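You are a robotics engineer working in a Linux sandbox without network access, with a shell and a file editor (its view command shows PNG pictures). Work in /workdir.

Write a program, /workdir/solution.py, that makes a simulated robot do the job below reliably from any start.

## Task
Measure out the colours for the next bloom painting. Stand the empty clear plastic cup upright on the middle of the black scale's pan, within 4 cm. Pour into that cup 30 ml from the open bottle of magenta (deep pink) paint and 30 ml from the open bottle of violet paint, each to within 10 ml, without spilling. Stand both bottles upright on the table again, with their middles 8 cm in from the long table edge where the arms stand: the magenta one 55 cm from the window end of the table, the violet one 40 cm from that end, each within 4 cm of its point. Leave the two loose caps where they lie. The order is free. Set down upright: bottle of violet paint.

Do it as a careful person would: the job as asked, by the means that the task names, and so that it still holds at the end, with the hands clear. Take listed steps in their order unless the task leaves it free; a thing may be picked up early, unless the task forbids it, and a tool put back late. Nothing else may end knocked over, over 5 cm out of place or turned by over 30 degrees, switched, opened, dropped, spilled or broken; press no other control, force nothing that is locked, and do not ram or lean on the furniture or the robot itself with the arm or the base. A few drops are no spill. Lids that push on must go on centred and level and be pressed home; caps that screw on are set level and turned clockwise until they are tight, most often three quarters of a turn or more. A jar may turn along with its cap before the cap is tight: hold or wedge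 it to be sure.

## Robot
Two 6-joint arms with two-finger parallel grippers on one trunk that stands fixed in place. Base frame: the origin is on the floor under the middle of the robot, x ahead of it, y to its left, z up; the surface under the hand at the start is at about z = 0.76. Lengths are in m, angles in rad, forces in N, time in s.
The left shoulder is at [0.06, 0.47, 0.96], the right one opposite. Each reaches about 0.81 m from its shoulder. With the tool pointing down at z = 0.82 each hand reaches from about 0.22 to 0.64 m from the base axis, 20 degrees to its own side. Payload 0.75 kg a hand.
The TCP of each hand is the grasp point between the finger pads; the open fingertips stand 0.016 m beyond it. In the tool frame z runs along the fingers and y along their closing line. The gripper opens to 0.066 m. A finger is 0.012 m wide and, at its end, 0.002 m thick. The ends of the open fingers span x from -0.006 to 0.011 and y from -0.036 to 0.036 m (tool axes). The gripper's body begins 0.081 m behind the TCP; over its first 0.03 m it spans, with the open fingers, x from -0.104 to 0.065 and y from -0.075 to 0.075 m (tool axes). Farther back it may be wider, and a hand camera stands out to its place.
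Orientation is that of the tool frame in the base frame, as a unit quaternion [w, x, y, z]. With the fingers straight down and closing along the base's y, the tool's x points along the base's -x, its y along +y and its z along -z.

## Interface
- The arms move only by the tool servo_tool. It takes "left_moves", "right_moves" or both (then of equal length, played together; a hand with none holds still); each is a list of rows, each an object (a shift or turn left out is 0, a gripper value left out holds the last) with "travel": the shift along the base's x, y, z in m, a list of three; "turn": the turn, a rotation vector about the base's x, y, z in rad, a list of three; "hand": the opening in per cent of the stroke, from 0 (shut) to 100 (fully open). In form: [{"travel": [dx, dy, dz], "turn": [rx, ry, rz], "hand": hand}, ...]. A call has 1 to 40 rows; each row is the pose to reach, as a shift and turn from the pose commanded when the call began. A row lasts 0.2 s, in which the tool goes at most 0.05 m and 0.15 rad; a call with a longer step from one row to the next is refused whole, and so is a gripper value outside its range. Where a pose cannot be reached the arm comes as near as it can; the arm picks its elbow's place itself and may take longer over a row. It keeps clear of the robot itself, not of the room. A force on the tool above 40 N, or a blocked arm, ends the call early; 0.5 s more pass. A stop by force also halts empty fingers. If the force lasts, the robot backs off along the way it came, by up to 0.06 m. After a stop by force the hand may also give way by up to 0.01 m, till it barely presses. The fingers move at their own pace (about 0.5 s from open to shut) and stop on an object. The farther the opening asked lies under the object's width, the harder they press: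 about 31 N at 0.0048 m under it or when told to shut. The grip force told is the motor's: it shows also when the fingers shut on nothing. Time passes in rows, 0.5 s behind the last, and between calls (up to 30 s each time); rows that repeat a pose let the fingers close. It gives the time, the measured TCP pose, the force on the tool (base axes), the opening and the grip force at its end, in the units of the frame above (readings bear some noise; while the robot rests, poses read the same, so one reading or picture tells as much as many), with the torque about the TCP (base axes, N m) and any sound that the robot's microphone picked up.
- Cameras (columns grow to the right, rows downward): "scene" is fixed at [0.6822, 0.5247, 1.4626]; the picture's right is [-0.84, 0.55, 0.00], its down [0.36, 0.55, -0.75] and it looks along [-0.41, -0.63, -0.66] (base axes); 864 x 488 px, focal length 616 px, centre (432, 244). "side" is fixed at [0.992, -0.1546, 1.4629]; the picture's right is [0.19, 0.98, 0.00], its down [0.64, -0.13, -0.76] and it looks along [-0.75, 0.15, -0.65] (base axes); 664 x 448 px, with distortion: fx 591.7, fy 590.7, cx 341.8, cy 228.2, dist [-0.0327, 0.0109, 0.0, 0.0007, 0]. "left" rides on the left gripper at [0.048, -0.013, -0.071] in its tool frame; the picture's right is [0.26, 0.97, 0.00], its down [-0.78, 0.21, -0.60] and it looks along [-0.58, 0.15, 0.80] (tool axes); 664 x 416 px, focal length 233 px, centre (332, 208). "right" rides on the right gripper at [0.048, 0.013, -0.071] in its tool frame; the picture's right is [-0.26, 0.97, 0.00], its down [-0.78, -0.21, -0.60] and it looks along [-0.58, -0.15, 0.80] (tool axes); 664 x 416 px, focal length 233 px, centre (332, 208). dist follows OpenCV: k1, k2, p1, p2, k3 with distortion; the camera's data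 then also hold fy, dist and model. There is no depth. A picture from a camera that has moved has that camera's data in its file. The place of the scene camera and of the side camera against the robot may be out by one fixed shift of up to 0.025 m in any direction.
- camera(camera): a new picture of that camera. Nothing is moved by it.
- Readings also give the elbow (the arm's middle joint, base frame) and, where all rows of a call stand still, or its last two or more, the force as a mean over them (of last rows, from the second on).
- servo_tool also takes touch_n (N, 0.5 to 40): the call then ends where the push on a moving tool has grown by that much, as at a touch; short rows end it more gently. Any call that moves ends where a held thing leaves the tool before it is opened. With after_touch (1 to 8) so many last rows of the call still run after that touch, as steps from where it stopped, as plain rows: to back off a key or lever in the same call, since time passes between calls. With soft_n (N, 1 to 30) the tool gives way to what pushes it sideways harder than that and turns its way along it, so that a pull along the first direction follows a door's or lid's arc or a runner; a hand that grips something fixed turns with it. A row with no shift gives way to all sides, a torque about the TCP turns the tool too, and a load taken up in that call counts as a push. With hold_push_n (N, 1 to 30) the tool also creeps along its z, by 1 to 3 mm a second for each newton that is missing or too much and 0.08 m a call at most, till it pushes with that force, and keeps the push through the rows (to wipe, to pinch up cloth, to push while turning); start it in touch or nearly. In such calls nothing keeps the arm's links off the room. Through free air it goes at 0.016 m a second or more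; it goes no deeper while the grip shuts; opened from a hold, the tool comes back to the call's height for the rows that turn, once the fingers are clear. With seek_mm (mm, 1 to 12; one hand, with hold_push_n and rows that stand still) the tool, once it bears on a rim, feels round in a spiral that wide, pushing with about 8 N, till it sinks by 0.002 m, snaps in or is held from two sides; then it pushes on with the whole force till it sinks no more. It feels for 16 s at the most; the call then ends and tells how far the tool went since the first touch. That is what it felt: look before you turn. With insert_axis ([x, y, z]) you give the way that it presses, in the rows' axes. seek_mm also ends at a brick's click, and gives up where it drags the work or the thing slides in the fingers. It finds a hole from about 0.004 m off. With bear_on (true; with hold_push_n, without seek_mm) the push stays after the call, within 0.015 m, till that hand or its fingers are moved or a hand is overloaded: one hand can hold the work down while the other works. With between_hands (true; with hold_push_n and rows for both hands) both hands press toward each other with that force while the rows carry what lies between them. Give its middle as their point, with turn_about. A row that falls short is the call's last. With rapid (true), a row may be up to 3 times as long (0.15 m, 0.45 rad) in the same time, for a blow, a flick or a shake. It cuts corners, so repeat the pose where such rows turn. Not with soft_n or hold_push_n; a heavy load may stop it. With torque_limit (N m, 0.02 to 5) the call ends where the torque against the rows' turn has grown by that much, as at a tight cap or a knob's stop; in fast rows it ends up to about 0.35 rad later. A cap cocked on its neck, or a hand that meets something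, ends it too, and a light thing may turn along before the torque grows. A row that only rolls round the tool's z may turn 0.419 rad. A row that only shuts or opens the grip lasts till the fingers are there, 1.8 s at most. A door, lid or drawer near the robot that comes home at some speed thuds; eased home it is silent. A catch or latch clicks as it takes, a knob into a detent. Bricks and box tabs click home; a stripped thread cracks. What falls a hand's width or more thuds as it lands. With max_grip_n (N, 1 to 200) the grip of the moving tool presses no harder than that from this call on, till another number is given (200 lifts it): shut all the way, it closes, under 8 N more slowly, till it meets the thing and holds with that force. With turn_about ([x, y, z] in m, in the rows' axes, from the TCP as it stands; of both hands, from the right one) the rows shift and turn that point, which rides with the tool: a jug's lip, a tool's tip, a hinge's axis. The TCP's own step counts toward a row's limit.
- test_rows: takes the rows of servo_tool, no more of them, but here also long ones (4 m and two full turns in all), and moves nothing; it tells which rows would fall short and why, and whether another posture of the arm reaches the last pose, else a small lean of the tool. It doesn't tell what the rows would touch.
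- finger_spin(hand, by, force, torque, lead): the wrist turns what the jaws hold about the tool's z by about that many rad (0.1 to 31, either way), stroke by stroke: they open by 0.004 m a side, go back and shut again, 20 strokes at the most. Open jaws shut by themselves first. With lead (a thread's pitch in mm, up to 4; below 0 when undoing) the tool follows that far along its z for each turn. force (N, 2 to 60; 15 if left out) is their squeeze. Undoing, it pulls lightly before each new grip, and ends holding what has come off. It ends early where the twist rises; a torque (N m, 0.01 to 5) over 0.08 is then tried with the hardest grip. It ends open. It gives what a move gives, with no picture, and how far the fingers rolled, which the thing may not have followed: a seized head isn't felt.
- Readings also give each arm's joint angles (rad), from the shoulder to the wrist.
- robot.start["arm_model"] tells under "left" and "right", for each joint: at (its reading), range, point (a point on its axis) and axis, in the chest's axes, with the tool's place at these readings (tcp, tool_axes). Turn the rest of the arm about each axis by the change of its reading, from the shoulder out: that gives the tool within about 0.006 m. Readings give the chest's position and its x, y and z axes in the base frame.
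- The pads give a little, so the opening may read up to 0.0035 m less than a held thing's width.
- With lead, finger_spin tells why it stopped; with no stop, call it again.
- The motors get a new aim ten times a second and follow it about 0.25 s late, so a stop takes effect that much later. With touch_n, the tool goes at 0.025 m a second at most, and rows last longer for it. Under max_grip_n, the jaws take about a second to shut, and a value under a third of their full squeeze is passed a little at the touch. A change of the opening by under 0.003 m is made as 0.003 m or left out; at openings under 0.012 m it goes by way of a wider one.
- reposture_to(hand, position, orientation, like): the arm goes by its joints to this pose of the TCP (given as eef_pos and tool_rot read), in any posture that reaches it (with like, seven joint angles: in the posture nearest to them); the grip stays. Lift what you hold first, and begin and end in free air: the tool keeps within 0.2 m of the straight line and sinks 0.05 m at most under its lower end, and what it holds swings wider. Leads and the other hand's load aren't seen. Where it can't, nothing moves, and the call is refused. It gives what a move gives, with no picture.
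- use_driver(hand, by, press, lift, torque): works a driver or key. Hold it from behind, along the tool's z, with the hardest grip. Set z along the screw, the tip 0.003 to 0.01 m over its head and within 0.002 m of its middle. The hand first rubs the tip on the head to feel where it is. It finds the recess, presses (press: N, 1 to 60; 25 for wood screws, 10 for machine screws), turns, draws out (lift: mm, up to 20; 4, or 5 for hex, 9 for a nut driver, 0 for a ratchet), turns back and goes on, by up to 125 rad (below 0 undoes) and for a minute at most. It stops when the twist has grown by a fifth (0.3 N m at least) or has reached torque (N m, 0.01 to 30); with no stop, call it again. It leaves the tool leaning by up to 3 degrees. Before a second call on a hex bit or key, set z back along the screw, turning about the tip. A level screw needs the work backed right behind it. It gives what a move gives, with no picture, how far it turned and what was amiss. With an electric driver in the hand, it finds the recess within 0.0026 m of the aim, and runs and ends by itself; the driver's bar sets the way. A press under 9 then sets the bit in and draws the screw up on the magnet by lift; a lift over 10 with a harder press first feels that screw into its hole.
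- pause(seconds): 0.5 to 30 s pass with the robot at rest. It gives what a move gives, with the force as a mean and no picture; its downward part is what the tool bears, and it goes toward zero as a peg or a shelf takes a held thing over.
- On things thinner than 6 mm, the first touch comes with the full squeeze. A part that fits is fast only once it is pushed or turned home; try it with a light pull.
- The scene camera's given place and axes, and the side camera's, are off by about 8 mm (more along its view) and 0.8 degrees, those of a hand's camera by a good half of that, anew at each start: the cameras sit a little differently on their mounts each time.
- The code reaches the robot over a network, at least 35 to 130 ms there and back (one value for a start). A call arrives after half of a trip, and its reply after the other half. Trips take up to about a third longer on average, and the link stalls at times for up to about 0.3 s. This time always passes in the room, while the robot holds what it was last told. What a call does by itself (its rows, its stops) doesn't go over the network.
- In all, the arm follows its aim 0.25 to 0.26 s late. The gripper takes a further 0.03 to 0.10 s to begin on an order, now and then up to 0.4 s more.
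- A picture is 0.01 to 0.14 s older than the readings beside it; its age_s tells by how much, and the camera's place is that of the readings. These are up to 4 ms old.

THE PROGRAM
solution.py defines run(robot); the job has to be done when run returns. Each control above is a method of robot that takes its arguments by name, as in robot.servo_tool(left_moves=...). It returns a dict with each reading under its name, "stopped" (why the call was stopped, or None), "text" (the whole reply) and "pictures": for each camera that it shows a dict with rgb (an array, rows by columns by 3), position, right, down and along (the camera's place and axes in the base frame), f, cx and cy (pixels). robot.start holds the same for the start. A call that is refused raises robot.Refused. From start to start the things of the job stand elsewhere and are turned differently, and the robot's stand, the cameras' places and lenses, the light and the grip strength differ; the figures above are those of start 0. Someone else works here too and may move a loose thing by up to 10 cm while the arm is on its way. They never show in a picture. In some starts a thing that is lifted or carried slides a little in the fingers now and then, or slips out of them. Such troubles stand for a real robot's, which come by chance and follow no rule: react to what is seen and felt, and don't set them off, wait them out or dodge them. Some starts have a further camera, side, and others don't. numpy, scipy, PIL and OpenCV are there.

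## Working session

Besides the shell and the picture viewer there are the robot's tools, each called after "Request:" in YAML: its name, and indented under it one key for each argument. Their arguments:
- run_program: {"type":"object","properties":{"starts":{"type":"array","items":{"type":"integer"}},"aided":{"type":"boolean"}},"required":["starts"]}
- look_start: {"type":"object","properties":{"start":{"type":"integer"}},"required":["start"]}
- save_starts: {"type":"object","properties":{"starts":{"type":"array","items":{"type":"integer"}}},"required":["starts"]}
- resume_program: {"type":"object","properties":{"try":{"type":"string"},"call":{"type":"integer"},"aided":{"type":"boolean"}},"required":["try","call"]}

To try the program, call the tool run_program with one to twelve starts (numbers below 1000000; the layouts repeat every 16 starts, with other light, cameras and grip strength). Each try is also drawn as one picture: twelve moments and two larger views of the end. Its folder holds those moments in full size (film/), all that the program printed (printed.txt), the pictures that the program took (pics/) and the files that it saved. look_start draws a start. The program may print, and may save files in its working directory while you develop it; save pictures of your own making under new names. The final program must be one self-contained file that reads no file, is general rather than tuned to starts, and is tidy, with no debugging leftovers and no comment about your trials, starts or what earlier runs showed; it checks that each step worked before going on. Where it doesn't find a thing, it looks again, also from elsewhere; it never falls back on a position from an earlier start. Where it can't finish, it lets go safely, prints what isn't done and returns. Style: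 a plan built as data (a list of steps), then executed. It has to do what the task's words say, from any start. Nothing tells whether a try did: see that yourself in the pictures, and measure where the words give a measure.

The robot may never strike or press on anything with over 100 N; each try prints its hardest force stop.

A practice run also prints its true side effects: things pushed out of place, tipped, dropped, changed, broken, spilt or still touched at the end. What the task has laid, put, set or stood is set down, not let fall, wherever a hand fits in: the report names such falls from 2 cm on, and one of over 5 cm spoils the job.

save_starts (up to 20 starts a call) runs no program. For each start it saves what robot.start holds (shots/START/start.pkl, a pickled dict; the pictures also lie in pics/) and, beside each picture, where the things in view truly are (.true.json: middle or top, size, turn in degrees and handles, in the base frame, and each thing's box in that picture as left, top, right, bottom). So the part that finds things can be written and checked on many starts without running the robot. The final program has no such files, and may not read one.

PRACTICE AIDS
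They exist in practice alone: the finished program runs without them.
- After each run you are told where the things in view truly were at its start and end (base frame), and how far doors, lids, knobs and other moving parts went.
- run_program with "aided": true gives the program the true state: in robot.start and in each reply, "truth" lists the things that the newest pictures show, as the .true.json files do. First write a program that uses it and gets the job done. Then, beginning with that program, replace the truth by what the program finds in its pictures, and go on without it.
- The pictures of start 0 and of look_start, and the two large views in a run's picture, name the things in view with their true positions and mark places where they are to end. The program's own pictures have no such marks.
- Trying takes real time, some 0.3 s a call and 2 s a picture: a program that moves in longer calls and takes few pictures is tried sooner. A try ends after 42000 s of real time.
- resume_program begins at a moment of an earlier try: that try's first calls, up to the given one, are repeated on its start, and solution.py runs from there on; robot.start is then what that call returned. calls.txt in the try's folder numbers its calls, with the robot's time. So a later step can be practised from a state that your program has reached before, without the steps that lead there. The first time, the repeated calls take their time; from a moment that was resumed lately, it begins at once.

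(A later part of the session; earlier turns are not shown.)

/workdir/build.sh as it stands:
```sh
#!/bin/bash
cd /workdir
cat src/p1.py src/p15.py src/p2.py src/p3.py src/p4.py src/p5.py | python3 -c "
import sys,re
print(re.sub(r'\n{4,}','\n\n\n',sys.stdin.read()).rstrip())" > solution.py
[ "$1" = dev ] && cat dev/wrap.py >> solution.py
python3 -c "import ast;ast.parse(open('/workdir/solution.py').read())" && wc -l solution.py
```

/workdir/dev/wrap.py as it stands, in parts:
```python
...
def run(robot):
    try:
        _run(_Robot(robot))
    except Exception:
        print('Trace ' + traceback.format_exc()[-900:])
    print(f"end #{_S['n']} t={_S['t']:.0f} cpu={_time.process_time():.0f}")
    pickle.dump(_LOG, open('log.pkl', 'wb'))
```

Request:
run_program:
  starts: [1,2,4,5,7,8,9,10]
  aided: true

```text
start 1: the program ran to its end; ended at 3 s after 4 calls; force stops 0; side effects: none; picture: runs/010_start1/film.png
truly, at the start (base frame, m): mixing cup middle [0.371, 0.276, 0.796], turned -84.0 degrees; paint scale pan top [0.428, 0.109, 0.778], turned -90.0 degrees; bottle of magenta paint middle [0.42, 0.384, 0.834], turned -99.0 degrees; front of the table top [0.39, -0.17, 0.76], turned -90.0 degrees; bottle of violet paint middle [0.446, -0.071, 0.834], turned -151.0 degrees; lid middle [0.35, 0.4, 0.769], turned -90.0 degrees; paint scale tare button middle [0.324, 0.054, 0.779], slid to -0.0 (shut 0.0, open 0.002); paint scale middle [0.41, 0.109, 0.769], turned -90.0 degrees; lid middle [0.35, -0.35, 0.769], turned -90.0 degrees; spirit level middle [0.535, -0.271, 0.786], turned -90.0 degrees
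truly, at the end (base frame, m): mixing cup middle [0.371, 0.276, 0.796], turned -84.0 degrees; paint scale pan top [0.428, 0.109, 0.778], turned -90.0 degrees; bottle of magenta paint middle [0.42, 0.384, 0.834], turned -99.0 degrees; front of the table top [0.39, -0.17, 0.76], turned -90.0 degrees; bottle of violet paint middle [0.446, -0.071, 0.834], turned -151.0 degrees; paint scale tare button middle [0.324, 0.054, 0.779], slid to -0.0 (shut 0.0, open 0.002); paint scale middle [0.41, 0.109, 0.769], turned -90.0 degrees; lid middle [0.35, 0.4, 0.769], turned -90.0 degrees; lid middle [0.35, -0.35, 0.769], turned -90.0 degrees; spirit level middle [0.535, -0.271, 0.786], turned -90.0 degrees
truly, parts that move: paint scale tare button slides from 0 (shut) to 2 (open) mm: -0 at the start, -0 to -0 on the way, -0 at the end
#4 Trace n retire
    self.travel(arm, target, 100)
    ~~~~~~~~~~~^^^^^^^^^^^^^^^^^^
  File "solution.py", line 1042, in travel
    arm.swing(joints, opening)
    ~~~~~~~~~^^^^^^^^^^^^^^^^^
  File "solution.py", line 838, in swing
    self.follow(np.linspace(self.joints, target, 20), opening=opening)
    ~~~~~~~~~~~^^^^^^^^^^^^^^^^^^^^^^^^^^^^^^^^^^^^^^^^^^^^^^^^^^^^^^^
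  File "solution.py", line 1438, in g
    if after: after(r, *a, **k)
              ~~~~~^^^^^^^^^^^^
  File "solution.py", line 1465, in <lambda>
    _hook(Arm, 'follow', lambda r, a, path, *x, **k: _LOG.append((_S['n'], 'follow', a.hand, a.load, a.goal.copy(), a.order.copy(), a.joints, a.lead.copy(), a.sag.copy())))
                                                                                                                                                             ^^^^^
AttributeError: 'Arm' object has no attribute 'sag'

#4 end #4 t=3 cpu=0

start 2: the program ran to its end; ended at 3 s after 4 calls; force stops 0; side effects: none; picture: runs/010_start2/film.png
truly, at the start (base frame, m): mixing cup middle [0.438, 0.222, 0.796], turned -170.0 degrees; paint scale pan top [0.407, 0.07, 0.778], turned -90.0 degrees; bottle of magenta paint middle [0.263, 0.259, 0.834], turned 25.0 degrees; front of the table top [0.34, -0.17, 0.76], turned -90.0 degrees; bottle of violet paint middle [0.432, -0.181, 0.834], turned -27.0 degrees; paint scale tare button middle [0.303, 0.015, 0.779], slid to -0.0 (shut 0.0, open 0.002); paint scale middle [0.389, 0.07, 0.769], turned -90.0 degrees; lid middle [0.3, 0.4, 0.769], turned -90.0 degrees; lid middle [0.3, -0.35, 0.769], turned -90.0 degrees
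truly, at the end (base frame, m): mixing cup middle [0.438, 0.222, 0.796], turned -170.0 degrees; paint scale pan top [0.407, 0.07, 0.778], turned -90.0 degrees; bottle of magenta paint middle [0.263, 0.259, 0.834], turned 25.0 degrees; front of the table top [0.34, -0.17, 0.76], turned -90.0 degrees; bottle of violet paint middle [0.432, -0.181, 0.834], turned -27.0 degrees; paint scale tare button middle [0.303, 0.015, 0.779], slid to -0.0 (shut 0.0, open 0.002); paint scale middle [0.389, 0.07, 0.769], turned -90.0 degrees; lid middle [0.3, 0.4, 0.769], turned -90.0 degrees; lid middle [0.3, -0.35, 0.769], turned -90.0 degrees
truly, parts that move: paint scale tare button slides from 0 (shut) to 2 (open) mm: -0 at the start, -0 to -0 on the way, -0 at the end
#4 Trace n retire
    self.travel(arm, target, 100)
    ~~~~~~~~~~~^^^^^^^^^^^^^^^^^^
  File "solution.py", line 1042, in travel
    arm.swing(joints, opening)
    ~~~~~~~~~^^^^^^^^^^^^^^^^^
  File "solution.py", line 838, in swing
    self.follow(np.linspace(self.joints, target, 20), opening=opening)
    ~~~~~~~~~~~^^^^^^^^^^^^^^^^^^^^^^^^^^^^^^^^^^^^^^^^^^^^^^^^^^^^^^^
  File "solution.py", line 1438, in g
    if after: after(r, *a, **k)
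              ~~~~~^^^^^^^^^^^^
  File "solution.py", line 1465, in <lambda>
    _hook(Arm, 'follow', lambda r, a, path, *x, **k: _LOG.append((_S['n'], 'follow', a.hand, a.load, a.goal.copy(), a.order.copy(), a.joints, a.lead.copy(), a.sag.copy())))
                                                                                                                                                             ^^^^^
AttributeError: 'Arm' object has no attribute 'sag'

#4 end #4 t=3 cpu=1

start 4: the program ran to its end; ended at 3 s after 4 calls; force stops 0; side effects: none; picture: runs/010_start4/film.png
truly, at the start (base frame, m): mixing cup middle [0.438, 0.212, 0.796], turned 96.0 degrees; paint scale pan top [0.333, 0.07, 0.778], turned -90.0 degrees; bottle of magenta paint middle [0.352, 0.333, 0.834], turned -67.0 degrees; front of the table top [0.34, -0.17, 0.76], turned -90.0 degrees; bottle of violet paint middle [0.367, -0.23, 0.834], turned 59.0 degrees; paint scale middle [0.315, 0.07, 0.769], turned -90.0 degrees; paint scale tare button middle [0.229, 0.015, 0.779], slid to -0.0 (shut 0.0, open 0.002); lid middle [0.3, 0.4, 0.769], turned -90.0 degrees; lid middle [0.3, -0.35, 0.769], turned -90.0 degrees; spirit level middle [0.44, -0.31, 0.786], turned -90.0 degrees
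truly, at the end (base frame, m): mixing cup middle [0.438, 0.212, 0.796], turned 96.0 degrees; paint scale pan top [0.333, 0.07, 0.778], turned -90.0 degrees; bottle of magenta paint middle [0.352, 0.333, 0.834], turned -67.0 degrees; front of the table top [0.34, -0.17, 0.76], turned -90.0 degrees; bottle of violet paint middle [0.367, -0.23, 0.834], turned 59.0 degrees; paint scale tare button middle [0.229, 0.015, 0.779], slid to -0.0 (shut 0.0, open 0.002); paint scale middle [0.315, 0.07, 0.769], turned -90.0 degrees; lid middle [0.3, 0.4, 0.769], turned -90.0 degrees; lid middle [0.3, -0.35, 0.769], turned -90.0 degrees; spirit level middle [0.44, -0.31, 0.786], turned -90.0 degrees
truly, parts that move: paint scale tare button slides from 0 (shut) to 2 (open) mm: -0 at the start, -0 to -0 on the way, -0 at the end
#4 Trace n retire
    self.travel(arm, target, 100)
    ~~~~~~~~~~~^^^^^^^^^^^^^^^^^^
  File "solution.py", line 1042, in travel
    arm.swing(joints, opening)
    ~~~~~~~~~^^^^^^^^^^^^^^^^^
  File "solution.py", line 838, in swing
    self.follow(np.linspace(self.joints, target, 20), opening=opening)
    ~~~~~~~~~~~^^^^^^^^^^^^^^^^^^^^^^^^^^^^^^^^^^^^^^^^^^^^^^^^^^^^^^^
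  File "solution.py", line 1438, in g
    if after: after(r, *a, **k)
              ~~~~~^^^^^^^^^^^^
  File "solution.py", line 1465, in <lambda>
    _hook(Arm, 'follow', lambda r, a, path, *x, **k: _LOG.append((_S['n'], 'follow', a.hand, a.load, a.goal.copy(), a.order.copy(), a.joints, a.lead.copy(), a.sag.copy())))
                                                                                                                                                             ^^^^^
AttributeError: 'Arm' object has no attribute 'sag'

#4 end #4 t=3 cpu=0

start 5: the program ran to its end; ended at 3 s after 4 calls; force stops 0; side effects: none; picture: runs/010_start5/film.png
truly, at the start (base frame, m): mixing cup middle [0.502, 0.252, 0.796], turned -78.0 degrees; paint scale pan top [0.466, 0.07, 0.778], turned -90.0 degrees; bottle of magenta paint middle [0.285, 0.171, 0.834], turned 112.0 degrees; front of the table top [0.39, -0.17, 0.76], turned -90.0 degrees; bottle of violet paint middle [0.425, -0.163, 0.834], turned 55.0 degrees; paint scale middle [0.448, 0.07, 0.769], turned -90.0 degrees; paint scale tare button middle [0.362, 0.015, 0.779], slid to -0.0 (shut 0.0, open 0.002); lid middle [0.35, 0.4, 0.769], turned -90.0 degrees; lid middle [0.35, -0.35, 0.769], turned -90.0 degrees
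truly, at the end (base frame, m): mixing cup middle [0.502, 0.252, 0.796], turned -78.0 degrees; paint scale pan top [0.466, 0.07, 0.778], turned -90.0 degrees; bottle of magenta paint middle [0.285, 0.171, 0.834], turned 112.0 degrees; front of the table top [0.39, -0.17, 0.76], turned -90.0 degrees; bottle of violet paint middle [0.425, -0.163, 0.834], turned 55.0 degrees; paint scale tare button middle [0.362, 0.015, 0.779], slid to -0.0 (shut 0.0, open 0.002); paint scale middle [0.448, 0.07, 0.769], turned -90.0 degrees; lid middle [0.35, 0.4, 0.769], turned -90.0 degrees; lid middle [0.35, -0.35, 0.769], turned -90.0 degrees
truly, parts that move: paint scale tare button slides from 0 (shut) to 2 (open) mm: -0 at the start, -0 to -0 on the way, -0 at the end
#4 Trace n retire
    self.travel(arm, target, 100)
    ~~~~~~~~~~~^^^^^^^^^^^^^^^^^^
  File "solution.py", line 1042, in travel
    arm.swing(joints, opening)
    ~~~~~~~~~^^^^^^^^^^^^^^^^^
  File "solution.py", line 838, in swing
    self.follow(np.linspace(self.joints, target, 20), opening=opening)
    ~~~~~~~~~~~^^^^^^^^^^^^^^^^^^^^^^^^^^^^^^^^^^^^^^^^^^^^^^^^^^^^^^^
  File "solution.py", line 1438, in g
    if after: after(r, *a, **k)
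              ~~~~~^^^^^^^^^^^^
  File "solution.py", line 1465, in <lambda>
    _hook(Arm, 'follow', lambda r, a, path, *x, **k: _LOG.append((_S['n'], 'follow', a.hand, a.load, a.goal.copy(), a.order.copy(), a.joints, a.lead.copy(), a.sag.copy())))
                                                                                                                                                             ^^^^^
AttributeError: 'Arm' object has no attribute 'sag'

#4 end #4 t=3 cpu=0

start 7: the program ran to its end; ended at 3 s after 4 calls; force stops 0; side effects: none; picture: runs/010_start7/film.png
truly, at the start (base frame, m): mixing cup middle [0.513, 0.265, 0.796], turned -173.0 degrees; paint scale pan top [0.428, 0.127, 0.778], turned -90.0 degrees; bottle of magenta paint middle [0.445, 0.38, 0.834], turned 115.0 degrees; front of the table top [0.39, -0.17, 0.76], turned -90.0 degrees; bottle of violet paint middle [0.413, -0.137, 0.834], turned -178.0 degrees; paint scale tare button middle [0.324, 0.072, 0.779], slid to -0.0 (shut 0.0, open 0.002); paint scale middle [0.41, 0.127, 0.769], turned -90.0 degrees; lid middle [0.35, 0.4, 0.769], turned -90.0 degrees; lid middle [0.35, -0.35, 0.769], turned -90.0 degrees; spirit level middle [0.535, -0.253, 0.786], turned -90.0 degrees
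truly, at the end (base frame, m): mixing cup middle [0.513, 0.265, 0.796], turned -173.0 degrees; paint scale pan top [0.428, 0.127, 0.778], turned -90.0 degrees; bottle of magenta paint middle [0.445, 0.38, 0.834], turned 115.0 degrees; front of the table top [0.39, -0.17, 0.76], turned -90.0 degrees; bottle of violet paint middle [0.413, -0.137, 0.834], turned -178.0 degrees; paint scale tare button middle [0.324, 0.072, 0.779], slid to -0.0 (shut 0.0, open 0.002); paint scale middle [0.41, 0.127, 0.769], turned -90.0 degrees; lid middle [0.35, 0.4, 0.769], turned -90.0 degrees; lid middle [0.35, -0.35, 0.769], turned -90.0 degrees; spirit level middle [0.535, -0.253, 0.786], turned -90.0 degrees
truly, parts that move: paint scale tare button slides from 0 (shut) to 2 (open) mm: -0 at the start, -0 to -0 on the way, -0 at the end
#4 Trace n retire
    self.travel(arm, target, 100)
    ~~~~~~~~~~~^^^^^^^^^^^^^^^^^^
  File "solution.py", line 1042, in travel
    arm.swing(joints, opening)
    ~~~~~~~~~^^^^^^^^^^^^^^^^^
  File "solution.py", line 838, in swing
    self.follow(np.linspace(self.joints, target, 20), opening=opening)
    ~~~~~~~~~~~^^^^^^^^^^^^^^^^^^^^^^^^^^^^^^^^^^^^^^^^^^^^^^^^^^^^^^^
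  File "solution.py", line 1438, in g
    if after: after(r, *a, **k)
              ~~~~~^^^^^^^^^^^^
  File "solution.py", line 1465, in <lambda>
    _hook(Arm, 'follow', lambda r, a, path, *x, **k: _LOG.append((_S['n'], 'follow', a.hand, a.load, a.goal.copy(), a.order.copy(), a.joints, a.lead.copy(), a.sag.copy())))
                                                                                                                                                             ^^^^^
AttributeError: 'Arm' object has no attribute 'sag'

#4 end #4 t=2 cpu=1

start 8: the program ran to its end; ended at 2 s after 4 calls; force stops 0; side effects: none; picture: runs/010_start8/film.png
truly, at the start (base frame, m): mixing cup middle [0.515, 0.292, 0.796], turned -6.0 degrees; paint scale pan top [0.428, 0.113, 0.778], turned -90.0 degrees; bottle of magenta paint middle [0.289, 0.314, 0.834], turned 158.0 degrees; front of the table top [0.39, -0.17, 0.76], turned -90.0 degrees; bottle of violet paint middle [0.455, -0.126, 0.834], turned -8.0 degrees; paint scale tare button middle [0.324, 0.058, 0.779], slid to -0.0 (shut 0.0, open 0.002); paint scale middle [0.41, 0.113, 0.769], turned -90.0 degrees; spirit level middle [0.535, -0.267, 0.786], turned -90.0 degrees; lid middle [0.35, -0.35, 0.769], turned -90.0 degrees; lid middle [0.35, 0.4, 0.769], turned -90.0 degrees; sponge middle [0.66, -0.21, 0.776]
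truly, at the end (base frame, m): mixing cup middle [0.515, 0.292, 0.796], turned -6.0 degrees; paint scale pan top [0.428, 0.113, 0.778], turned -90.0 degrees; bottle of magenta paint middle [0.289, 0.314, 0.834], turned 158.0 degrees; front of the table top [0.39, -0.17, 0.76], turned -90.0 degrees; bottle of violet paint middle [0.455, -0.126, 0.834], turned -8.0 degrees; paint scale tare button middle [0.324, 0.058, 0.779], slid to -0.0 (shut 0.0, open 0.002); paint scale middle [0.41, 0.113, 0.769], turned -90.0 degrees; spirit level middle [0.535, -0.267, 0.786], turned -90.0 degrees; lid middle [0.35, -0.35, 0.769], turned -90.0 degrees; lid middle [0.35, 0.4, 0.769], turned -90.0 degrees; sponge middle [0.66, -0.21, 0.776]
truly, parts that move: paint scale tare button slides from 0 (shut) to 2 (open) mm: -0 at the start, -0 to -0 on the way, -0 at the end
#4 Trace n retire
    self.travel(arm, target, 100)
    ~~~~~~~~~~~^^^^^^^^^^^^^^^^^^
  File "solution.py", line 1042, in travel
    arm.swing(joints, opening)
    ~~~~~~~~~^^^^^^^^^^^^^^^^^
  File "solution.py", line 838, in swing
    self.follow(np.linspace(self.joints, target, 20), opening=opening)
    ~~~~~~~~~~~^^^^^^^^^^^^^^^^^^^^^^^^^^^^^^^^^^^^^^^^^^^^^^^^^^^^^^^
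  File "solution.py", line 1438, in g
    if after: after(r, *a, **k)
              ~~~~~^^^^^^^^^^^^
  File "solution.py", line 1465, in <lambda>
    _hook(Arm, 'follow', lambda r, a, path, *x, **k: _LOG.append((_S['n'], 'follow', a.hand, a.load, a.goal.copy(), a.order.copy(), a.joints, a.lead.copy(), a.sag.copy())))
                                                                                                                                                             ^^^^^
AttributeError: 'Arm' object has no attribute 'sag'

#4 end #4 t=2 cpu=0

start 9: the program ran to its end; ended at 3 s after 4 calls; force stops 0; side effects: none; picture: runs/010_start9/film.png
truly, at the start (base frame, m): mixing cup middle [0.494, 0.313, 0.796], turned 14.0 degrees; paint scale pan top [0.428, 0.11, 0.778], turned -90.0 degrees; bottle of magenta paint middle [0.352, 0.32, 0.834], turned 96.0 degrees; front of the table top [0.39, -0.17, 0.76], turned -90.0 degrees; bottle of violet paint middle [0.45, -0.166, 0.834], turned 128.0 degrees; paint scale tare button middle [0.324, 0.055, 0.779], slid to -0.0 (shut 0.0, open 0.002); paint scale middle [0.41, 0.11, 0.769], turned -90.0 degrees; lid middle [0.35, 0.4, 0.769], turned -90.0 degrees; spirit level middle [0.535, -0.27, 0.786], turned -90.0 degrees; lid middle [0.35, -0.35, 0.769], turned -90.0 degrees; sponge middle [0.66, -0.21, 0.776]
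truly, at the end (base frame, m): mixing cup middle [0.494, 0.313, 0.796], turned 14.0 degrees; paint scale pan top [0.428, 0.11, 0.778], turned -90.0 degrees; bottle of magenta paint middle [0.352, 0.32, 0.834], turned 96.0 degrees; front of the table top [0.39, -0.17, 0.76], turned -90.0 degrees; bottle of violet paint middle [0.45, -0.166, 0.834], turned 128.0 degrees; paint scale tare button middle [0.324, 0.055, 0.779], slid to -0.0 (shut 0.0, open 0.002); paint scale middle [0.41, 0.11, 0.769], turned -90.0 degrees; spirit level middle [0.535, -0.27, 0.786], turned -90.0 degrees; lid middle [0.35, -0.35, 0.769], turned -90.0 degrees; lid middle [0.35, 0.4, 0.769], turned -90.0 degrees; sponge middle [0.66, -0.21, 0.776]
truly, parts that move: paint scale tare button slides from 0 (shut) to 2 (open) mm: -0 at the start, -0 to -0 on the way, -0 at the end
#4 Trace n retire
    self.travel(arm, target, 100)
    ~~~~~~~~~~~^^^^^^^^^^^^^^^^^^
  File "solution.py", line 1042, in travel
    arm.swing(joints, opening)
    ~~~~~~~~~^^^^^^^^^^^^^^^^^
  File "solution.py", line 838, in swing
    self.follow(np.linspace(self.joints, target, 20), opening=opening)
    ~~~~~~~~~~~^^^^^^^^^^^^^^^^^^^^^^^^^^^^^^^^^^^^^^^^^^^^^^^^^^^^^^^
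  File "solution.py", line 1438, in g
    if after: after(r, *a, **k)
              ~~~~~^^^^^^^^^^^^
  File "solution.py", line 1465, in <lambda>
    _hook(Arm, 'follow', lambda r, a, path, *x, **k: _LOG.append((_S['n'], 'follow', a.hand, a.load, a.goal.copy(), a.order.copy(), a.joints, a.lead.copy(), a.sag.copy())))
                                                                                                                                                             ^^^^^
AttributeError: 'Arm' object has no attribute 'sag'

#4 end #4 t=3 cpu=0

start 10: the program ran to its end; ended at 3 s after 4 calls; force stops 0; side effects: none; picture: runs/010_start10/film.png
truly, at the start (base frame, m): mixing cup middle [0.483, 0.334, 0.796], turned 27.0 degrees; paint scale pan top [0.428, 0.106, 0.778], turned -90.0 degrees; bottle of magenta paint middle [0.292, 0.341, 0.834], turned 175.0 degrees; front of the table top [0.39, -0.17, 0.76], turned -90.0 degrees; bottle of violet paint middle [0.442, -0.101, 0.834], turned 152.0 degrees; paint scale tare button middle [0.324, 0.051, 0.779], slid to -0.0 (shut 0.0, open 0.002); paint scale middle [0.41, 0.106, 0.769], turned -90.0 degrees; lid middle [0.35, 0.4, 0.769], turned -90.0 degrees; lid middle [0.35, -0.35, 0.769], turned -90.0 degrees; spirit level middle [0.535, -0.274, 0.786], turned -90.0 degrees
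truly, at the end (base frame, m): mixing cup middle [0.483, 0.334, 0.796], turned 27.0 degrees; paint scale pan top [0.428, 0.106, 0.778], turned -90.0 degrees; bottle of magenta paint middle [0.292, 0.341, 0.834], turned 175.0 degrees; front of the table top [0.39, -0.17, 0.76], turned -90.0 degrees; bottle of violet paint middle [0.442, -0.101, 0.834], turned 152.0 degrees; paint scale tare button middle [0.324, 0.051, 0.779], slid to -0.0 (shut 0.0, open 0.002); paint scale middle [0.41, 0.106, 0.769], turned -90.0 degrees; lid middle [0.35, 0.4, 0.769], turned -90.0 degrees; lid middle [0.35, -0.35, 0.769], turned -90.0 degrees; spirit level middle [0.535, -0.274, 0.786], turned -90.0 degrees
truly, parts that move: paint scale tare button slides from 0 (shut) to 2 (open) mm: -0 at the start, -0 to -0 on the way, -0 at the end
#4 Trace n retire
    self.travel(arm, target, 100)
    ~~~~~~~~~~~^^^^^^^^^^^^^^^^^^
  File "solution.py", line 1042, in travel
    arm.swing(joints, opening)
    ~~~~~~~~~^^^^^^^^^^^^^^^^^
  File "solution.py", line 838, in swing
    self.follow(np.linspace(self.joints, target, 20), opening=opening)
    ~~~~~~~~~~~^^^^^^^^^^^^^^^^^^^^^^^^^^^^^^^^^^^^^^^^^^^^^^^^^^^^^^^
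  File "solution.py", line 1438, in g
    if after: after(r, *a, **k)
              ~~~~~^^^^^^^^^^^^
  File "solution.py", line 1465, in <lambda>
    _hook(Arm, 'follow', lambda r, a, path, *x, **k: _LOG.append((_S['n'], 'follow', a.hand, a.load, a.goal.copy(), a.order.copy(), a.joints, a.lead.copy(), a.sag.copy())))
                                                                                                                                                             ^^^^^
AttributeError: 'Arm' object has no attribute 'sag'

#4 end #4 t=3 cpu=1
```

```bash
cd /workdir; sed -i 's/a.sag.copy()/a.trim.copy()/; s/traceback.format_exc()\[-900:\]/traceback.format_exc()[-500:]/' dev/wrap.py; ./build.sh dev
```

```text
1476 solution.py
```

Request:
run_program:
  starts: [5]
  aided: true

```text
start 5: the program ran to its end; ended at 253 s after 383 calls; force stops 0; side effects: none; picture: runs/011_start5/film.png
truly, at the start (base frame, m): mixing cup middle [0.502, 0.252, 0.796], turned -78.0 degrees; paint scale pan top [0.466, 0.07, 0.778], turned -90.0 degrees; bottle of magenta paint middle [0.285, 0.171, 0.834], turned 112.0 degrees; front of the table top [0.39, -0.17, 0.76], turned -90.0 degrees; bottle of violet paint middle [0.425, -0.163, 0.834], turned 55.0 degrees; paint scale middle [0.448, 0.07, 0.769], turned -90.0 degrees; paint scale tare button middle [0.362, 0.015, 0.779], slid to -0.0 (shut 0.0, open 0.002); lid middle [0.35, 0.4, 0.769], turned -90.0 degrees; lid middle [0.35, -0.35, 0.769], turned -90.0 degrees
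truly, at the end (base frame, m): mixing cup middle [0.463, 0.073, 0.814], turned -97.0 degrees; paint scale pan top [0.466, 0.07, 0.778], turned -90.0 degrees; bottle of magenta paint middle [0.338, -0.093, 0.834], turned 109.0 degrees; front of the table top [0.39, -0.17, 0.76], turned -90.0 degrees; bottle of violet paint middle [0.328, -0.235, 0.834], turned 78.0 degrees; lid middle [0.35, -0.35, 0.769], turned -90.0 degrees; paint scale tare button middle [0.362, 0.015, 0.779], slid to -0.0 (shut 0.0, open 0.002); lid middle [0.35, 0.4, 0.769], turned -90.0 degrees; paint scale middle [0.448, 0.07, 0.769], turned -90.0 degrees; spirit level middle [0.573, -0.31, 0.786], turned -90.0 degrees
truly, parts that move: paint scale tare button slides from 0 (shut) to 2 (open) mm: -0 at the start, -0 to -0 on the way, -0 at the end; paint tray turns from 0 (shut) to 360 (open) degrees: 0 at the start, 0 to 0 on the way, 0 at the end; dial turns from 0 (shut) to 355 (open) degrees: 0 at the start, 0 to 0 on the way, 0 at the end; medium pump slides from 0 (shut) to 13 (open) mm: -0 at the start, -0 to -0 on the way, -0 at the end; blower switch slides from 0 (shut) to 14 (open) mm: 0 at the start, 0 to 0 on the way, 0 at the end; gas knob of the torch turns from 0 (shut) to 90 (open) degrees: 0 at the start, 0 to 0 on the way, 0 at the end; igniter of the torch slides from 0 (shut) to 4 (open) mm: -0 at the start, -0 to -0 on the way, -0 at the end
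#383 Done: 32 g of violet, 31 g of magenta in the cup.
#383 end #383 t=253 cpu=17
```

```bash
cd /workdir; cut -c1-330 runs/011_start5/dev.txt
```

```text
#0 t=0 survey None
  #11 loc scale err[-3  3  0] t0/0; magenta err[-5  3  0] t0/0; violet err[-3 -2  0] t0/0; cup err[-2  5  0] t0/0 
  corner (array([ 0.253, -0.64 ,  0.76 ]), 0.2)
#11 t=8 pick cup
  #13 ahead left cup (array([ -2, -24, 172]), 'cup err[ -1   4 -14] t2/0')
  #14 reach miss [0 0 0] 0.0
  #15 ahead left cup (array([ -1, -25, 127]), 'cup err[ -1   2 -13] t3/0')
  #16 reach miss [0 0 0] 0.2
  #17 ahead left cup (array([ -1, -24, 103]), 'cup err[  0   2 -12] t3/0')
  #18 reach miss [0 0 1] 0.3
  #19 fingers cup 0.63 [ 0 -2 -2] 0 open 0.0401 [0.76, 0.831] 0
  #21 fingers cup 0.58 [ 0  0 -6] 0 open 0.0038 [0.76, 0.832] 0
  #23 fingers cup 0.58 [ 0  0 -1] 4 open 0.0036 [0.841, 0.917] 3
#23 t=29 place cup
  #25 fingers cup 0.56 [0 0 6] 0 open 0.0036 [0.867, 0.945] 4
  #28 loc scale err[-3  3  0] t0/0 
  #29 reach miss [0 0 1] 0.1
  #30 fingers cup 0.52 [ 0  0 -6] -2 open 0.0036 [0.816, 0.893] 3
  #33 loc scale err[-3  3  0] t0/0 
  #40 touched 0.035 ([0.777, 0.852], 2)
#42 t=48 pick violet
  #48 ahead right violet (array([ 58, -24, 123]), 'violet err[16 -9  4] t3/0')
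  #49 reach miss [-1  0  0] 0.2
  #50 ahead right violet (array([ 66,   0, 101]), 'violet err[ 14 -11   2] t3/0')
  #51 reach miss [-1  0  1] 0.2
  #52 ahead right violet (array([64,  0, 76]), 'violet err[ 13 -10   2] t3/0')
  #53 reach miss [0 0 2] 0.2
  #54 fingers violet 0.65 [0 0 0] 0 open 0.066 [0.76, 0.908] 0
  #56 fingers violet 0.57 [2 0 0] 0 open 0.0499 [0.76, 0.908] 0
  #58 fingers violet 0.55 [0 0 0] 0 open 0.0499 [0.85, 0.999] 0
#58 t=69 pour violet
  #61 loc scale err[-3  3  0] t0/0; cup err[-2  3 -1] t0/0 
  #65 loc scale err[-3  2  0] t0/0; cup err[-2  2 -1] t0/0 
  #66 fingers violet 0.50 [1 0 1] -1 open 0.0499 [0.853, 1.001] 1
  #68 fingers violet 0.46 [-7  0  4] 0 open 0.0499 [0.857, 1.005] 43
  #71 loc scale err[-3  4  0] t0/0; cup err[-1  2 -1] t0/0; violet err[0 5 0] t43/43 
  #72 reach miss [ 1 -1  3] 0.6
  #73 fingers violet 0.46 [-3  0  1] -1 open 0.0499 [0.863, 0.973] 65
  #76 loc scale err[-3  3  0] t0/0; cup err[-2  4  0] t0/0; violet err[-1  4 -2] t65/66 
  #77 reach miss [ 1 -1  1] 0.3
  #78 fingers violet 0.46 [1 0 1] -2 open 0.0499 [0.86, 0.967] 67
  #81 loc scale err[-3  3  0] t0/0; cup err[-2  4  0] t0/0; violet err[-1  4 -2] t66/67 
  #87 steady 7 (0.9645165205001831, 0.9105551242828369)
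  weights side [90]7 [92]8 8 9 9 10 11 11 12 12 13 14 14 14 15 15 16 16 17 17 17 17 17 18 19 19 19 20 20 20 20 21 21 21 22 22 22 22 22 [93]24 25 25 26 26 27 28 28 29 29 29 30 30 31 31 31 31 32 32 32 33 33 33 34 34 34 35 35 35 35 36 36 36 36 [95]37 37 38
  #199 steady 39 (0.9559763669967651, 0.9148914813995361)
#200 t=125 place violet
  #203 fingers violet 0.52 [ 5  0 -3] 0 open 0.0499 [0.841, 0.995] 5
  #206 loc scale err[-3  3  0] t0/0; violet err[ 0 -1  5] t4/5 
  #207 reach miss [-2  0 -2] 0.4
  #208 fingers violet 0.52 [1 0 0] 0 open 0.0499 [0.783, 0.932] 2
  #211 loc scale err[-3  3  0] t0/0; violet err[-3 -2  0] t1/2 
  #217 touched 0.024 ([0.76, 0.909], 1)
#219 t=148 pick magenta
  #226 ahead left magenta (array([ 69,   8, 133]), 'magenta err[ 1 -3 -9] t1/0')
  #227 reach miss [-1  0 -1] 0.5
  #228 ahead left magenta (array([64,  1, 93]), 'magenta err[ 0 -1 -7] t4/0')
  #229 reach miss [1 0 3] 0.2
  #230 ahead left magenta (array([65,  0, 76]), 'magenta err[ 1  0 -7] t4/0')
  #231 reach miss [-1  1  0] 0.5
  #232 fingers magenta 0.44 [-4  0  1] -1 open 0.066 [0.76, 0.908] 0
  #234 fingers magenta 0.43 [0 0 0] 0 open 0.0506 [0.76, 0.908] 0
  #236 fingers magenta 0.43 [0 0 0] 1 open 0.0506 [0.852, 1.0] 0
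#236 t=174 pour magenta
  #239 loc scale err[-4  3  0] t0/0; cup err[-3  3  0] t0/0 
  #243 loc scale err[-3  3  0] t0/0; cup err[-3  3  0] t0/0 
  #244 fingers magenta 0.48 [0 0 0] 0 open 0.0506 [0.854, 1.002] 0
  #246 fingers magenta 0.31 [0 0 0] 0 open 0.0502 [0.869, 1.023] 46
  #249 loc scale err[-3  4  0] t0/0; cup err[-3  3  0] t0/0; magenta err[-1  3 -1] t46/46 
  #250 reach miss [0 0 3] 0.3
  #251 fingers magenta 0.29 [1 0 0] 0 open 0.0502 [0.852, 0.971] 66
  #254 loc scale err[-3  3  0] t0/0; cup err[-3  2  0] t0/0; magenta err[-1  4 -2] t66/66 
  #260 steady 39 (0.9407967329025269, 0.8942208290100098)
  weights right [92]39 [93]40 38 [95]45 46 46 47 48 49 49 50 51 51 52 53 53 54 54 55 55 56 56 57 57 57 58 58 59 59 59 60 60 61 61 61 62 62 62 63 63 63 63 64 64 64 64 [97]66 67 67 67 68 68 68 69 69 69 70
  #355 steady 70 (0.9230897426605225, 0.8995920419692993)
#356 t=223 place magenta
  #359 fingers magenta 0.45 [0 0 0] 0 open 0.0502 [0.85, 1.003] 4
  #362 loc scale err[-3  3  0] t0/0; magenta err[-5  0  0] t4/4 
  #363 reach miss [0 0 5] 0.7
  #364 fingers magenta 0.39 [0 0 0] 0 open 0.0502 [0.792, 0.941] 1
  #367 loc scale err[-3  3  0] t0/0; magenta err[-5  0  0] t1/1 
  #374 touched 0.032 ([0.76, 0.908], 0)
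#376 t=246 survey None
  #383 loc scale err[-3  3  0] t0/0; magenta err[-4 -1  0] t0/0; violet err[-4 -3  0] t0/0; cup err[-3  3 -1] t0/0 
Done: 32 g of violet, 31 g of magenta in the cup.
end #383 t=253 cpu=17
```

```bash
cd /workdir; ls; ls src dev runs; wc -l src/*; cat build.sh
```

```text
build.sh
dev
pics
runs
shots
solution.py
src
start0
dev:
an1.py
an3.py
an4.py
arm0.py
common.py
e1.py
e2.py
e3.py
kin.py
lib0.py
m1.png
m2.png
m3.png
mont.py
show.py
summ.py
t1.py
t10.py
t11.py
t12.py
t13.py
t14.py
t2.py
t3.py
t4.py
t5.py
t6.py
t7.py
t8.py
t9.py
wrap.py

runs:
002_start0
003_start0
004_start0
005_start0
006_start0
008_start0
009_start1
009_start2
009_start3
009_start4
009_start5
009_start6
010_start1
010_start10
010_start2
010_start4
010_start5
010_start7
010_start8
010_start9
011_start5

src:
p1.py
p15.py
p2.py
p3.py
p4.py
p5.py
   85 src/p1.py
   91 src/p15.py
  375 src/p2.py
  189 src/p3.py
  221 src/p4.py
  438 src/p5.py
 1399 total
#!/bin/bash
cd /workdir
cat src/p1.py src/p15.py src/p2.py src/p3.py src/p4.py src/p5.py | python3 -c "
import sys,re
print(re.sub(r'\n{4,}','\n\n\n',sys.stdin.read()).rstrip())" > solution.py
[ "$1" = dev ] && cat dev/wrap.py >> solution.py
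python3 -c "import ast;ast.parse(open('/workdir/solution.py').read())" && wc -l solution.py
```

```bash
cd /workdir; cat src/p1*.py src/p15*.py 2>/dev/null | head -400; ls src
```

```text
"""Stand the cup on the scale, weigh two paints into it and put the bottles in their places."""
import contextlib
import math
from collections import namedtuple
from functools import lru_cache

import cv2
import numpy as np
from numpy.lib.stride_tricks import sliding_window_view
from scipy.ndimage import gaussian_filter1d
from scipy.spatial.transform import Rotation

# ------------------------------------------------------------------ the job

PAINTS = ("violet", "magenta")
DOSE, SHORTFALL = 33, 6                              # grams in 30 ml of paint, and by how many a dose may fall short
FROM_EDGE, FROM_END = 0.08, {"magenta": 0.55, "violet": 0.40}
PLACE_TOLERANCE = 0.022                              # a thing farther than this from its place is set down anew
TABLE_Z = 0.76
SCALE_SIZE = (0.22, 0.17, 0.018)
PAN = np.array([0.018, 0.0, SCALE_SIZE[2]])          # in the scale's frame: x runs away from the display
DISPLAY = np.array([-0.086, 0.0, SCALE_SIZE[2]])
DISPLAY_SIZE = (0.025, 0.061)
CUP_HEIGHT, CUP_RIM, CUP_FOOT = 0.071, 0.036, 0.025
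BOTTLE_HEIGHT, BOTTLE_RADIUS = 0.148, 0.0255
UP = np.array([0.0, 0.0, 1.0])


class Trouble(Exception):
    """A step cannot be finished."""


# ----------------------------------------------------------------- geometry

Pose = namedtuple("Pose", "p R")


def turn(vector):
    return Rotation.from_rotvec(vector).as_matrix()


def turn_vector(R):
    return Rotation.from_matrix(R).as_rotvec()


def about(axis, angles):
    """Rotation matrices about the x (0), y (1) or z (2) axis."""
    i, j = (axis + 1) % 3, (axis + 2) % 3
    R = np.zeros(np.shape(angles) + (3, 3))
    R[..., axis, axis] = 1
    R[..., i, i] = R[..., j, j] = np.cos(angles)
    R[..., j, i] = np.sin(angles)
    R[..., i, j] = -R[..., j, i]
    return R


def unit(v):
    return v / np.maximum(np.linalg.norm(v, axis=-1, keepdims=True), 1e-9)


def standing(x, y, z=TABLE_Z, yaw=0.0):
    return Pose(np.array([x, y, z], float), about(2, yaw))


def placed(pose, points):
    return pose.p + np.asarray(points) @ pose.R.T


def chain(a, b):
    return Pose(a.p + (a.R @ b.p[..., None])[..., 0], a.R @ b.R)


def inverse(a):
    return Pose(-a.R.T @ a.p, a.R.T)


def shifted(pose, shift):
    return Pose(pose.p + shift, pose.R)


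def tool_pose(reading, hand):
    w, x, y, z = reading[hand + "_tool_rot"]
    return Pose(np.array(reading[hand + "_eef_pos"], float), Rotation.from_quat([x, y, z, w]).as_matrix())




# -------------------------------------------------------- the robot's build

SIDE = {"left": -1, "right": 1}
UPPER_ARM, FOREARM, HAND = math.hypot(0.3, 0.06), 0.3, 0.2
UPPER_ARM_SLANT = math.atan2(0.3, 0.06)
WRIST_TO_TOOL = np.array([[0, 0, 1.0], [0, 1, 0], [-1, 0, 0]])
JOINT_LOW = np.array([-3.05, -1.815, 0.035, -3.05, -1.83, -3.05])
JOINT_HIGH = np.array([3.05, 1.222, 3.107, 3.05, 2.0, 3.05])
FULL_OPENING = 0.066
PLATFORM_TOP, PLATFORM_FRONT = 0.833, 0.18           # the plate that the arms are bolted to
ROBOT_POSTS = np.array([[0.06, 0.47, 0.075, 1.0], [0.06, -0.47, 0.075, 1.0], [0.0, 0.0, 0.03, 2.0]])   # x, y, radius, top

# In the tool frame; y is counted from the finger's pad. Spheres are x, y, z and radius.
FINGER_HULL = np.array([[0.010, -0.001, 0.018], [-0.003, -0.001, 0.018], [0.010, 0.002, 0.018], [0.017, 0.034, -0.028],
                        [0.019, 0.036, -0.040], [0.012, 0.045, -0.066], [-0.02, 0.045, -0.075], [-0.03, -0.002, -0.06]])
FINGER_SPHERES = np.array([[0.003, 0.004, 0.008, 0.009], [0, 0.008, -0.012, 0.013], [0, 0.017, -0.035, 0.02], [0, 0.018, -0.062, 0.024]])
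BODY_SPHERES = np.array([[0, 0.052, -0.096, 0.025], [0, -0.052, -0.096, 0.025], [0, 0, -0.1, 0.035], [0.047, 0, -0.085, 0.02],
                         [-0.078, 0, -0.1, 0.032], [-0.045, 0, -0.125, 0.028], [0, 0, -0.145, 0.038], [0, 0, -0.2, 0.042]])


def shoulder(hand):
    return np.array([0.06, -0.47 * SIDE[hand], 0.96])


def skeleton(hand, joints):
    """The elbow, the wrist and the tool's pose for one or many sets of joint angles."""
    q, side = np.moveaxis(joints, -1, 0), SIDE[hand]
    heading = about(2, side * q[0])
    forearm = heading @ about(1, q[1] + q[2] - math.pi / 2)
    elbow = shoulder(hand) + UPPER_ARM * (heading @ about(1, q[1] - UPPER_ARM_SLANT))[..., 0]
    wrist = elbow + FOREARM * forearm[..., 0]
    R = forearm @ about(0, side * q[3]) @ about(1, q[4]) @ about(0, side * q[5]) @ WRIST_TO_TOOL
    return elbow, wrist, Pose(wrist + HAND * R[..., 2], R)


def forward(hand, joints):
    return skeleton(hand, joints)[2]


def backward(hand, pose, bend):
    """Joint angles for one or many tool poses, with the wrist bent to the side of bend's sign; NaN out of reach."""
    side, bend = SIDE[hand], np.sign(bend)
    x, y, z = np.moveaxis(pose.p - HAND * pose.R[..., 2] - shoulder(hand), -1, 0)
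    heading, out = np.arctan2(y, x), np.hypot(x, y)
    span = np.hypot(out, z)
    with np.errstate(invalid="ignore"):
        upper = np.arctan2(z, out) + np.arccos((UPPER_ARM ** 2 + span ** 2 - FOREARM ** 2) / (2 * UPPER_ARM * span))
    lower = np.arctan2(z - UPPER_ARM * np.sin(upper), out - UPPER_ARM * np.cos(upper))
    M = about(1, lower) @ about(2, -heading) @ pose.R @ WRIST_TO_TOOL.T
    lift = UPPER_ARM_SLANT - upper
    return np.stack([side * heading, lift, math.pi / 2 - lower - lift,
                     side * np.arctan2(bend * M[..., 1, 0], -bend * M[..., 2, 0]),
                     bend * np.arccos(np.clip(M[..., 0, 0], -1, 1)),
                     side * np.arctan2(bend * M[..., 0, 1], bend * M[..., 0, 2])], axis=-1)


def both_fingers(points, opening):
    """A finger's points or spheres, for either finger at this opening."""
    pair = [points.copy(), points.copy()]
    for finger, side in zip(pair, (-1, 1)):
        finger[:, 1] = side * (points[:, 1] + opening / 2)
    return pair


def moved_spheres(pose, spheres):
    centres = pose.p[..., None, :] + spheres[:, :3] @ np.swapaxes(pose.R, -1, -2)
    return np.concatenate([centres, np.broadcast_to(spheres[:, 3:], centres.shape[:-1] + (1,))], axis=-1)


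def link_spheres(start, end, radii):
    share = np.linspace(0, 1, len(radii), endpoint=False)[:, None]
    centres = start[..., None, :] + share * (end - start)[..., None, :]
    return np.concatenate([centres, np.broadcast_to(np.array(radii)[:, None], centres.shape[:-1] + (1,))], axis=-1)


def arm_spheres(hand, joints, opening):
    """Spheres that wrap the forearm and the hand, the fingers first."""
    elbow, wrist, tool = skeleton(hand, joints)
    on_hand = np.vstack(both_fingers(FINGER_SPHERES, opening) + [BODY_SPHERES])
    return np.concatenate([moved_spheres(tool, on_hand), link_spheres(elbow, wrist, [0.055, 0.04, 0.035, 0.04, 0.04, 0.038])], axis=-2)


def whole_arm_spheres(hand, joints, opening):
    upper = link_spheres(shoulder(hand), skeleton(hand, joints)[0], [0.07, 0.04, 0.035, 0.035, 0.035, 0.04])
    return np.vstack([arm_spheres(hand, joints, opening), upper])


def joints_of(reading, hand):
    return np.delete(np.array(reading[hand + "_joint angles"], float), 2)


# -------------------------------------------------------- the robot's build

SIDE = {"left": -1, "right": 1}
UPPER_ARM, FOREARM, HAND = math.hypot(0.3, 0.06), 0.3, 0.2
UPPER_ARM_SLANT = math.atan2(0.3, 0.06)
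WRIST_TO_TOOL = np.array([[0, 0, 1.0], [0, 1, 0], [-1, 0, 0]])
JOINT_LOW = np.array([-3.05, -1.815, 0.035, -3.05, -1.83, -3.05])
JOINT_HIGH = np.array([3.05, 1.222, 3.107, 3.05, 2.0, 3.05])
FULL_OPENING = 0.066
PLATFORM_TOP, PLATFORM_FRONT = 0.833, 0.18           # the plate that the arms are bolted to
ROBOT_POSTS = np.array([[0.06, 0.47, 0.075, 1.0], [0.06, -0.47, 0.075, 1.0], [0.0, 0.0, 0.03, 2.0]])   # x, y, radius, top

# In the tool frame; y is counted from the finger's pad. Spheres are x, y, z and radius.
FINGER_HULL = np.array([[0.010, -0.001, 0.018], [-0.003, -0.001, 0.018], [0.010, 0.002, 0.018], [0.017, 0.034, -0.028],
                        [0.019, 0.036, -0.040], [0.012, 0.045, -0.066], [-0.02, 0.045, -0.075], [-0.03, -0.002, -0.06]])
FINGER_SPHERES = np.array([[0.003, 0.004, 0.008, 0.009], [0, 0.008, -0.012, 0.013], [0, 0.017, -0.035, 0.02], [0, 0.018, -0.062, 0.024]])
BODY_SPHERES = np.array([[0, 0.052, -0.096, 0.025], [0, -0.052, -0.096, 0.025], [0, 0, -0.1, 0.035], [0.047, 0, -0.085, 0.02],
                         [-0.078, 0, -0.1, 0.032], [-0.045, 0, -0.125, 0.028], [0, 0, -0.145, 0.038], [0, 0, -0.2, 0.042]])


def shoulder(hand):
    return np.array([0.06, -0.47 * SIDE[hand], 0.96])


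def skeleton(hand, joints):
    """The elbow, the wrist and the tool's pose for one or many sets of joint angles."""
    q, side = np.moveaxis(joints, -1, 0), SIDE[hand]
    heading = about(2, side * q[0])
    forearm = heading @ about(1, q[1] + q[2] - math.pi / 2)
    elbow = shoulder(hand) + UPPER_ARM * (heading @ about(1, q[1] - UPPER_ARM_SLANT))[..., 0]
    wrist = elbow + FOREARM * forearm[..., 0]
    R = forearm @ about(0, side * q[3]) @ about(1, q[4]) @ about(0, side * q[5]) @ WRIST_TO_TOOL
    return elbow, wrist, Pose(wrist + HAND * R[..., 2], R)


def forward(hand, joints):
    return skeleton(hand, joints)[2]


def backward(hand, pose, bend):
    """Joint angles for one or many tool poses, with the wrist bent to the side of bend's sign; NaN out of reach."""
    side, bend = SIDE[hand], np.sign(bend)
    x, y, z = np.moveaxis(pose.p - HAND * pose.R[..., 2] - shoulder(hand), -1, 0)
    heading, out = np.arctan2(y, x), np.hypot(x, y)
    span = np.hypot(out, z)
    with np.errstate(invalid="ignore"):
        upper = np.arctan2(z, out) + np.arccos((UPPER_ARM ** 2 + span ** 2 - FOREARM ** 2) / (2 * UPPER_ARM * span))
    lower = np.arctan2(z - UPPER_ARM * np.sin(upper), out - UPPER_ARM * np.cos(upper))
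    M = about(1, lower) @ about(2, -heading) @ pose.R @ WRIST_TO_TOOL.T
    lift = UPPER_ARM_SLANT - upper
    return np.stack([side * heading, lift, math.pi / 2 - lower - lift,
                     side * np.arctan2(bend * M[..., 1, 0], -bend * M[..., 2, 0]),
                     bend * np.arccos(np.clip(M[..., 0, 0], -1, 1)),
                     side * np.arctan2(bend * M[..., 0, 1], bend * M[..., 0, 2])], axis=-1)


def both_fingers(points, opening):
    """A finger's points or spheres, for either finger at this opening."""
    pair = [points.copy(), points.copy()]
    for finger, side in zip(pair, (-1, 1)):
        finger[:, 1] = side * (points[:, 1] + opening / 2)
    return pair


def moved_spheres(pose, spheres):
    centres = pose.p[..., None, :] + spheres[:, :3] @ np.swapaxes(pose.R, -1, -2)
    return np.concatenate([centres, np.broadcast_to(spheres[:, 3:], centres.shape[:-1] + (1,))], axis=-1)


def link_spheres(start, end, radii):
    share = np.linspace(0, 1, len(radii), endpoint=False)[:, None]
    centres = start[..., None, :] + share * (end - start)[..., None, :]
    return np.concatenate([centres, np.broadcast_to(np.array(radii)[:, None], centres.shape[:-1] + (1,))], axis=-1)


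def arm_spheres(hand, joints, opening):
    """Spheres that wrap the forearm and the hand, the fingers first."""
    elbow, wrist, tool = skeleton(hand, joints)
    on_hand = np.vstack(both_fingers(FINGER_SPHERES, opening) + [BODY_SPHERES])
    return np.concatenate([moved_spheres(tool, on_hand), link_spheres(elbow, wrist, [0.055, 0.04, 0.035, 0.04, 0.04, 0.038])], axis=-2)


def whole_arm_spheres(hand, joints, opening):
    upper = link_spheres(shoulder(hand), skeleton(hand, joints)[0], [0.07, 0.04, 0.035, 0.035, 0.035, 0.04])
    return np.vstack([arm_spheres(hand, joints, opening), upper])


def joints_of(reading, hand):
    return np.delete(np.array(reading[hand + "_joint angles"], float), 2)
p1.py
p15.py
p2.py
p3.py
p4.py
p5.py
```

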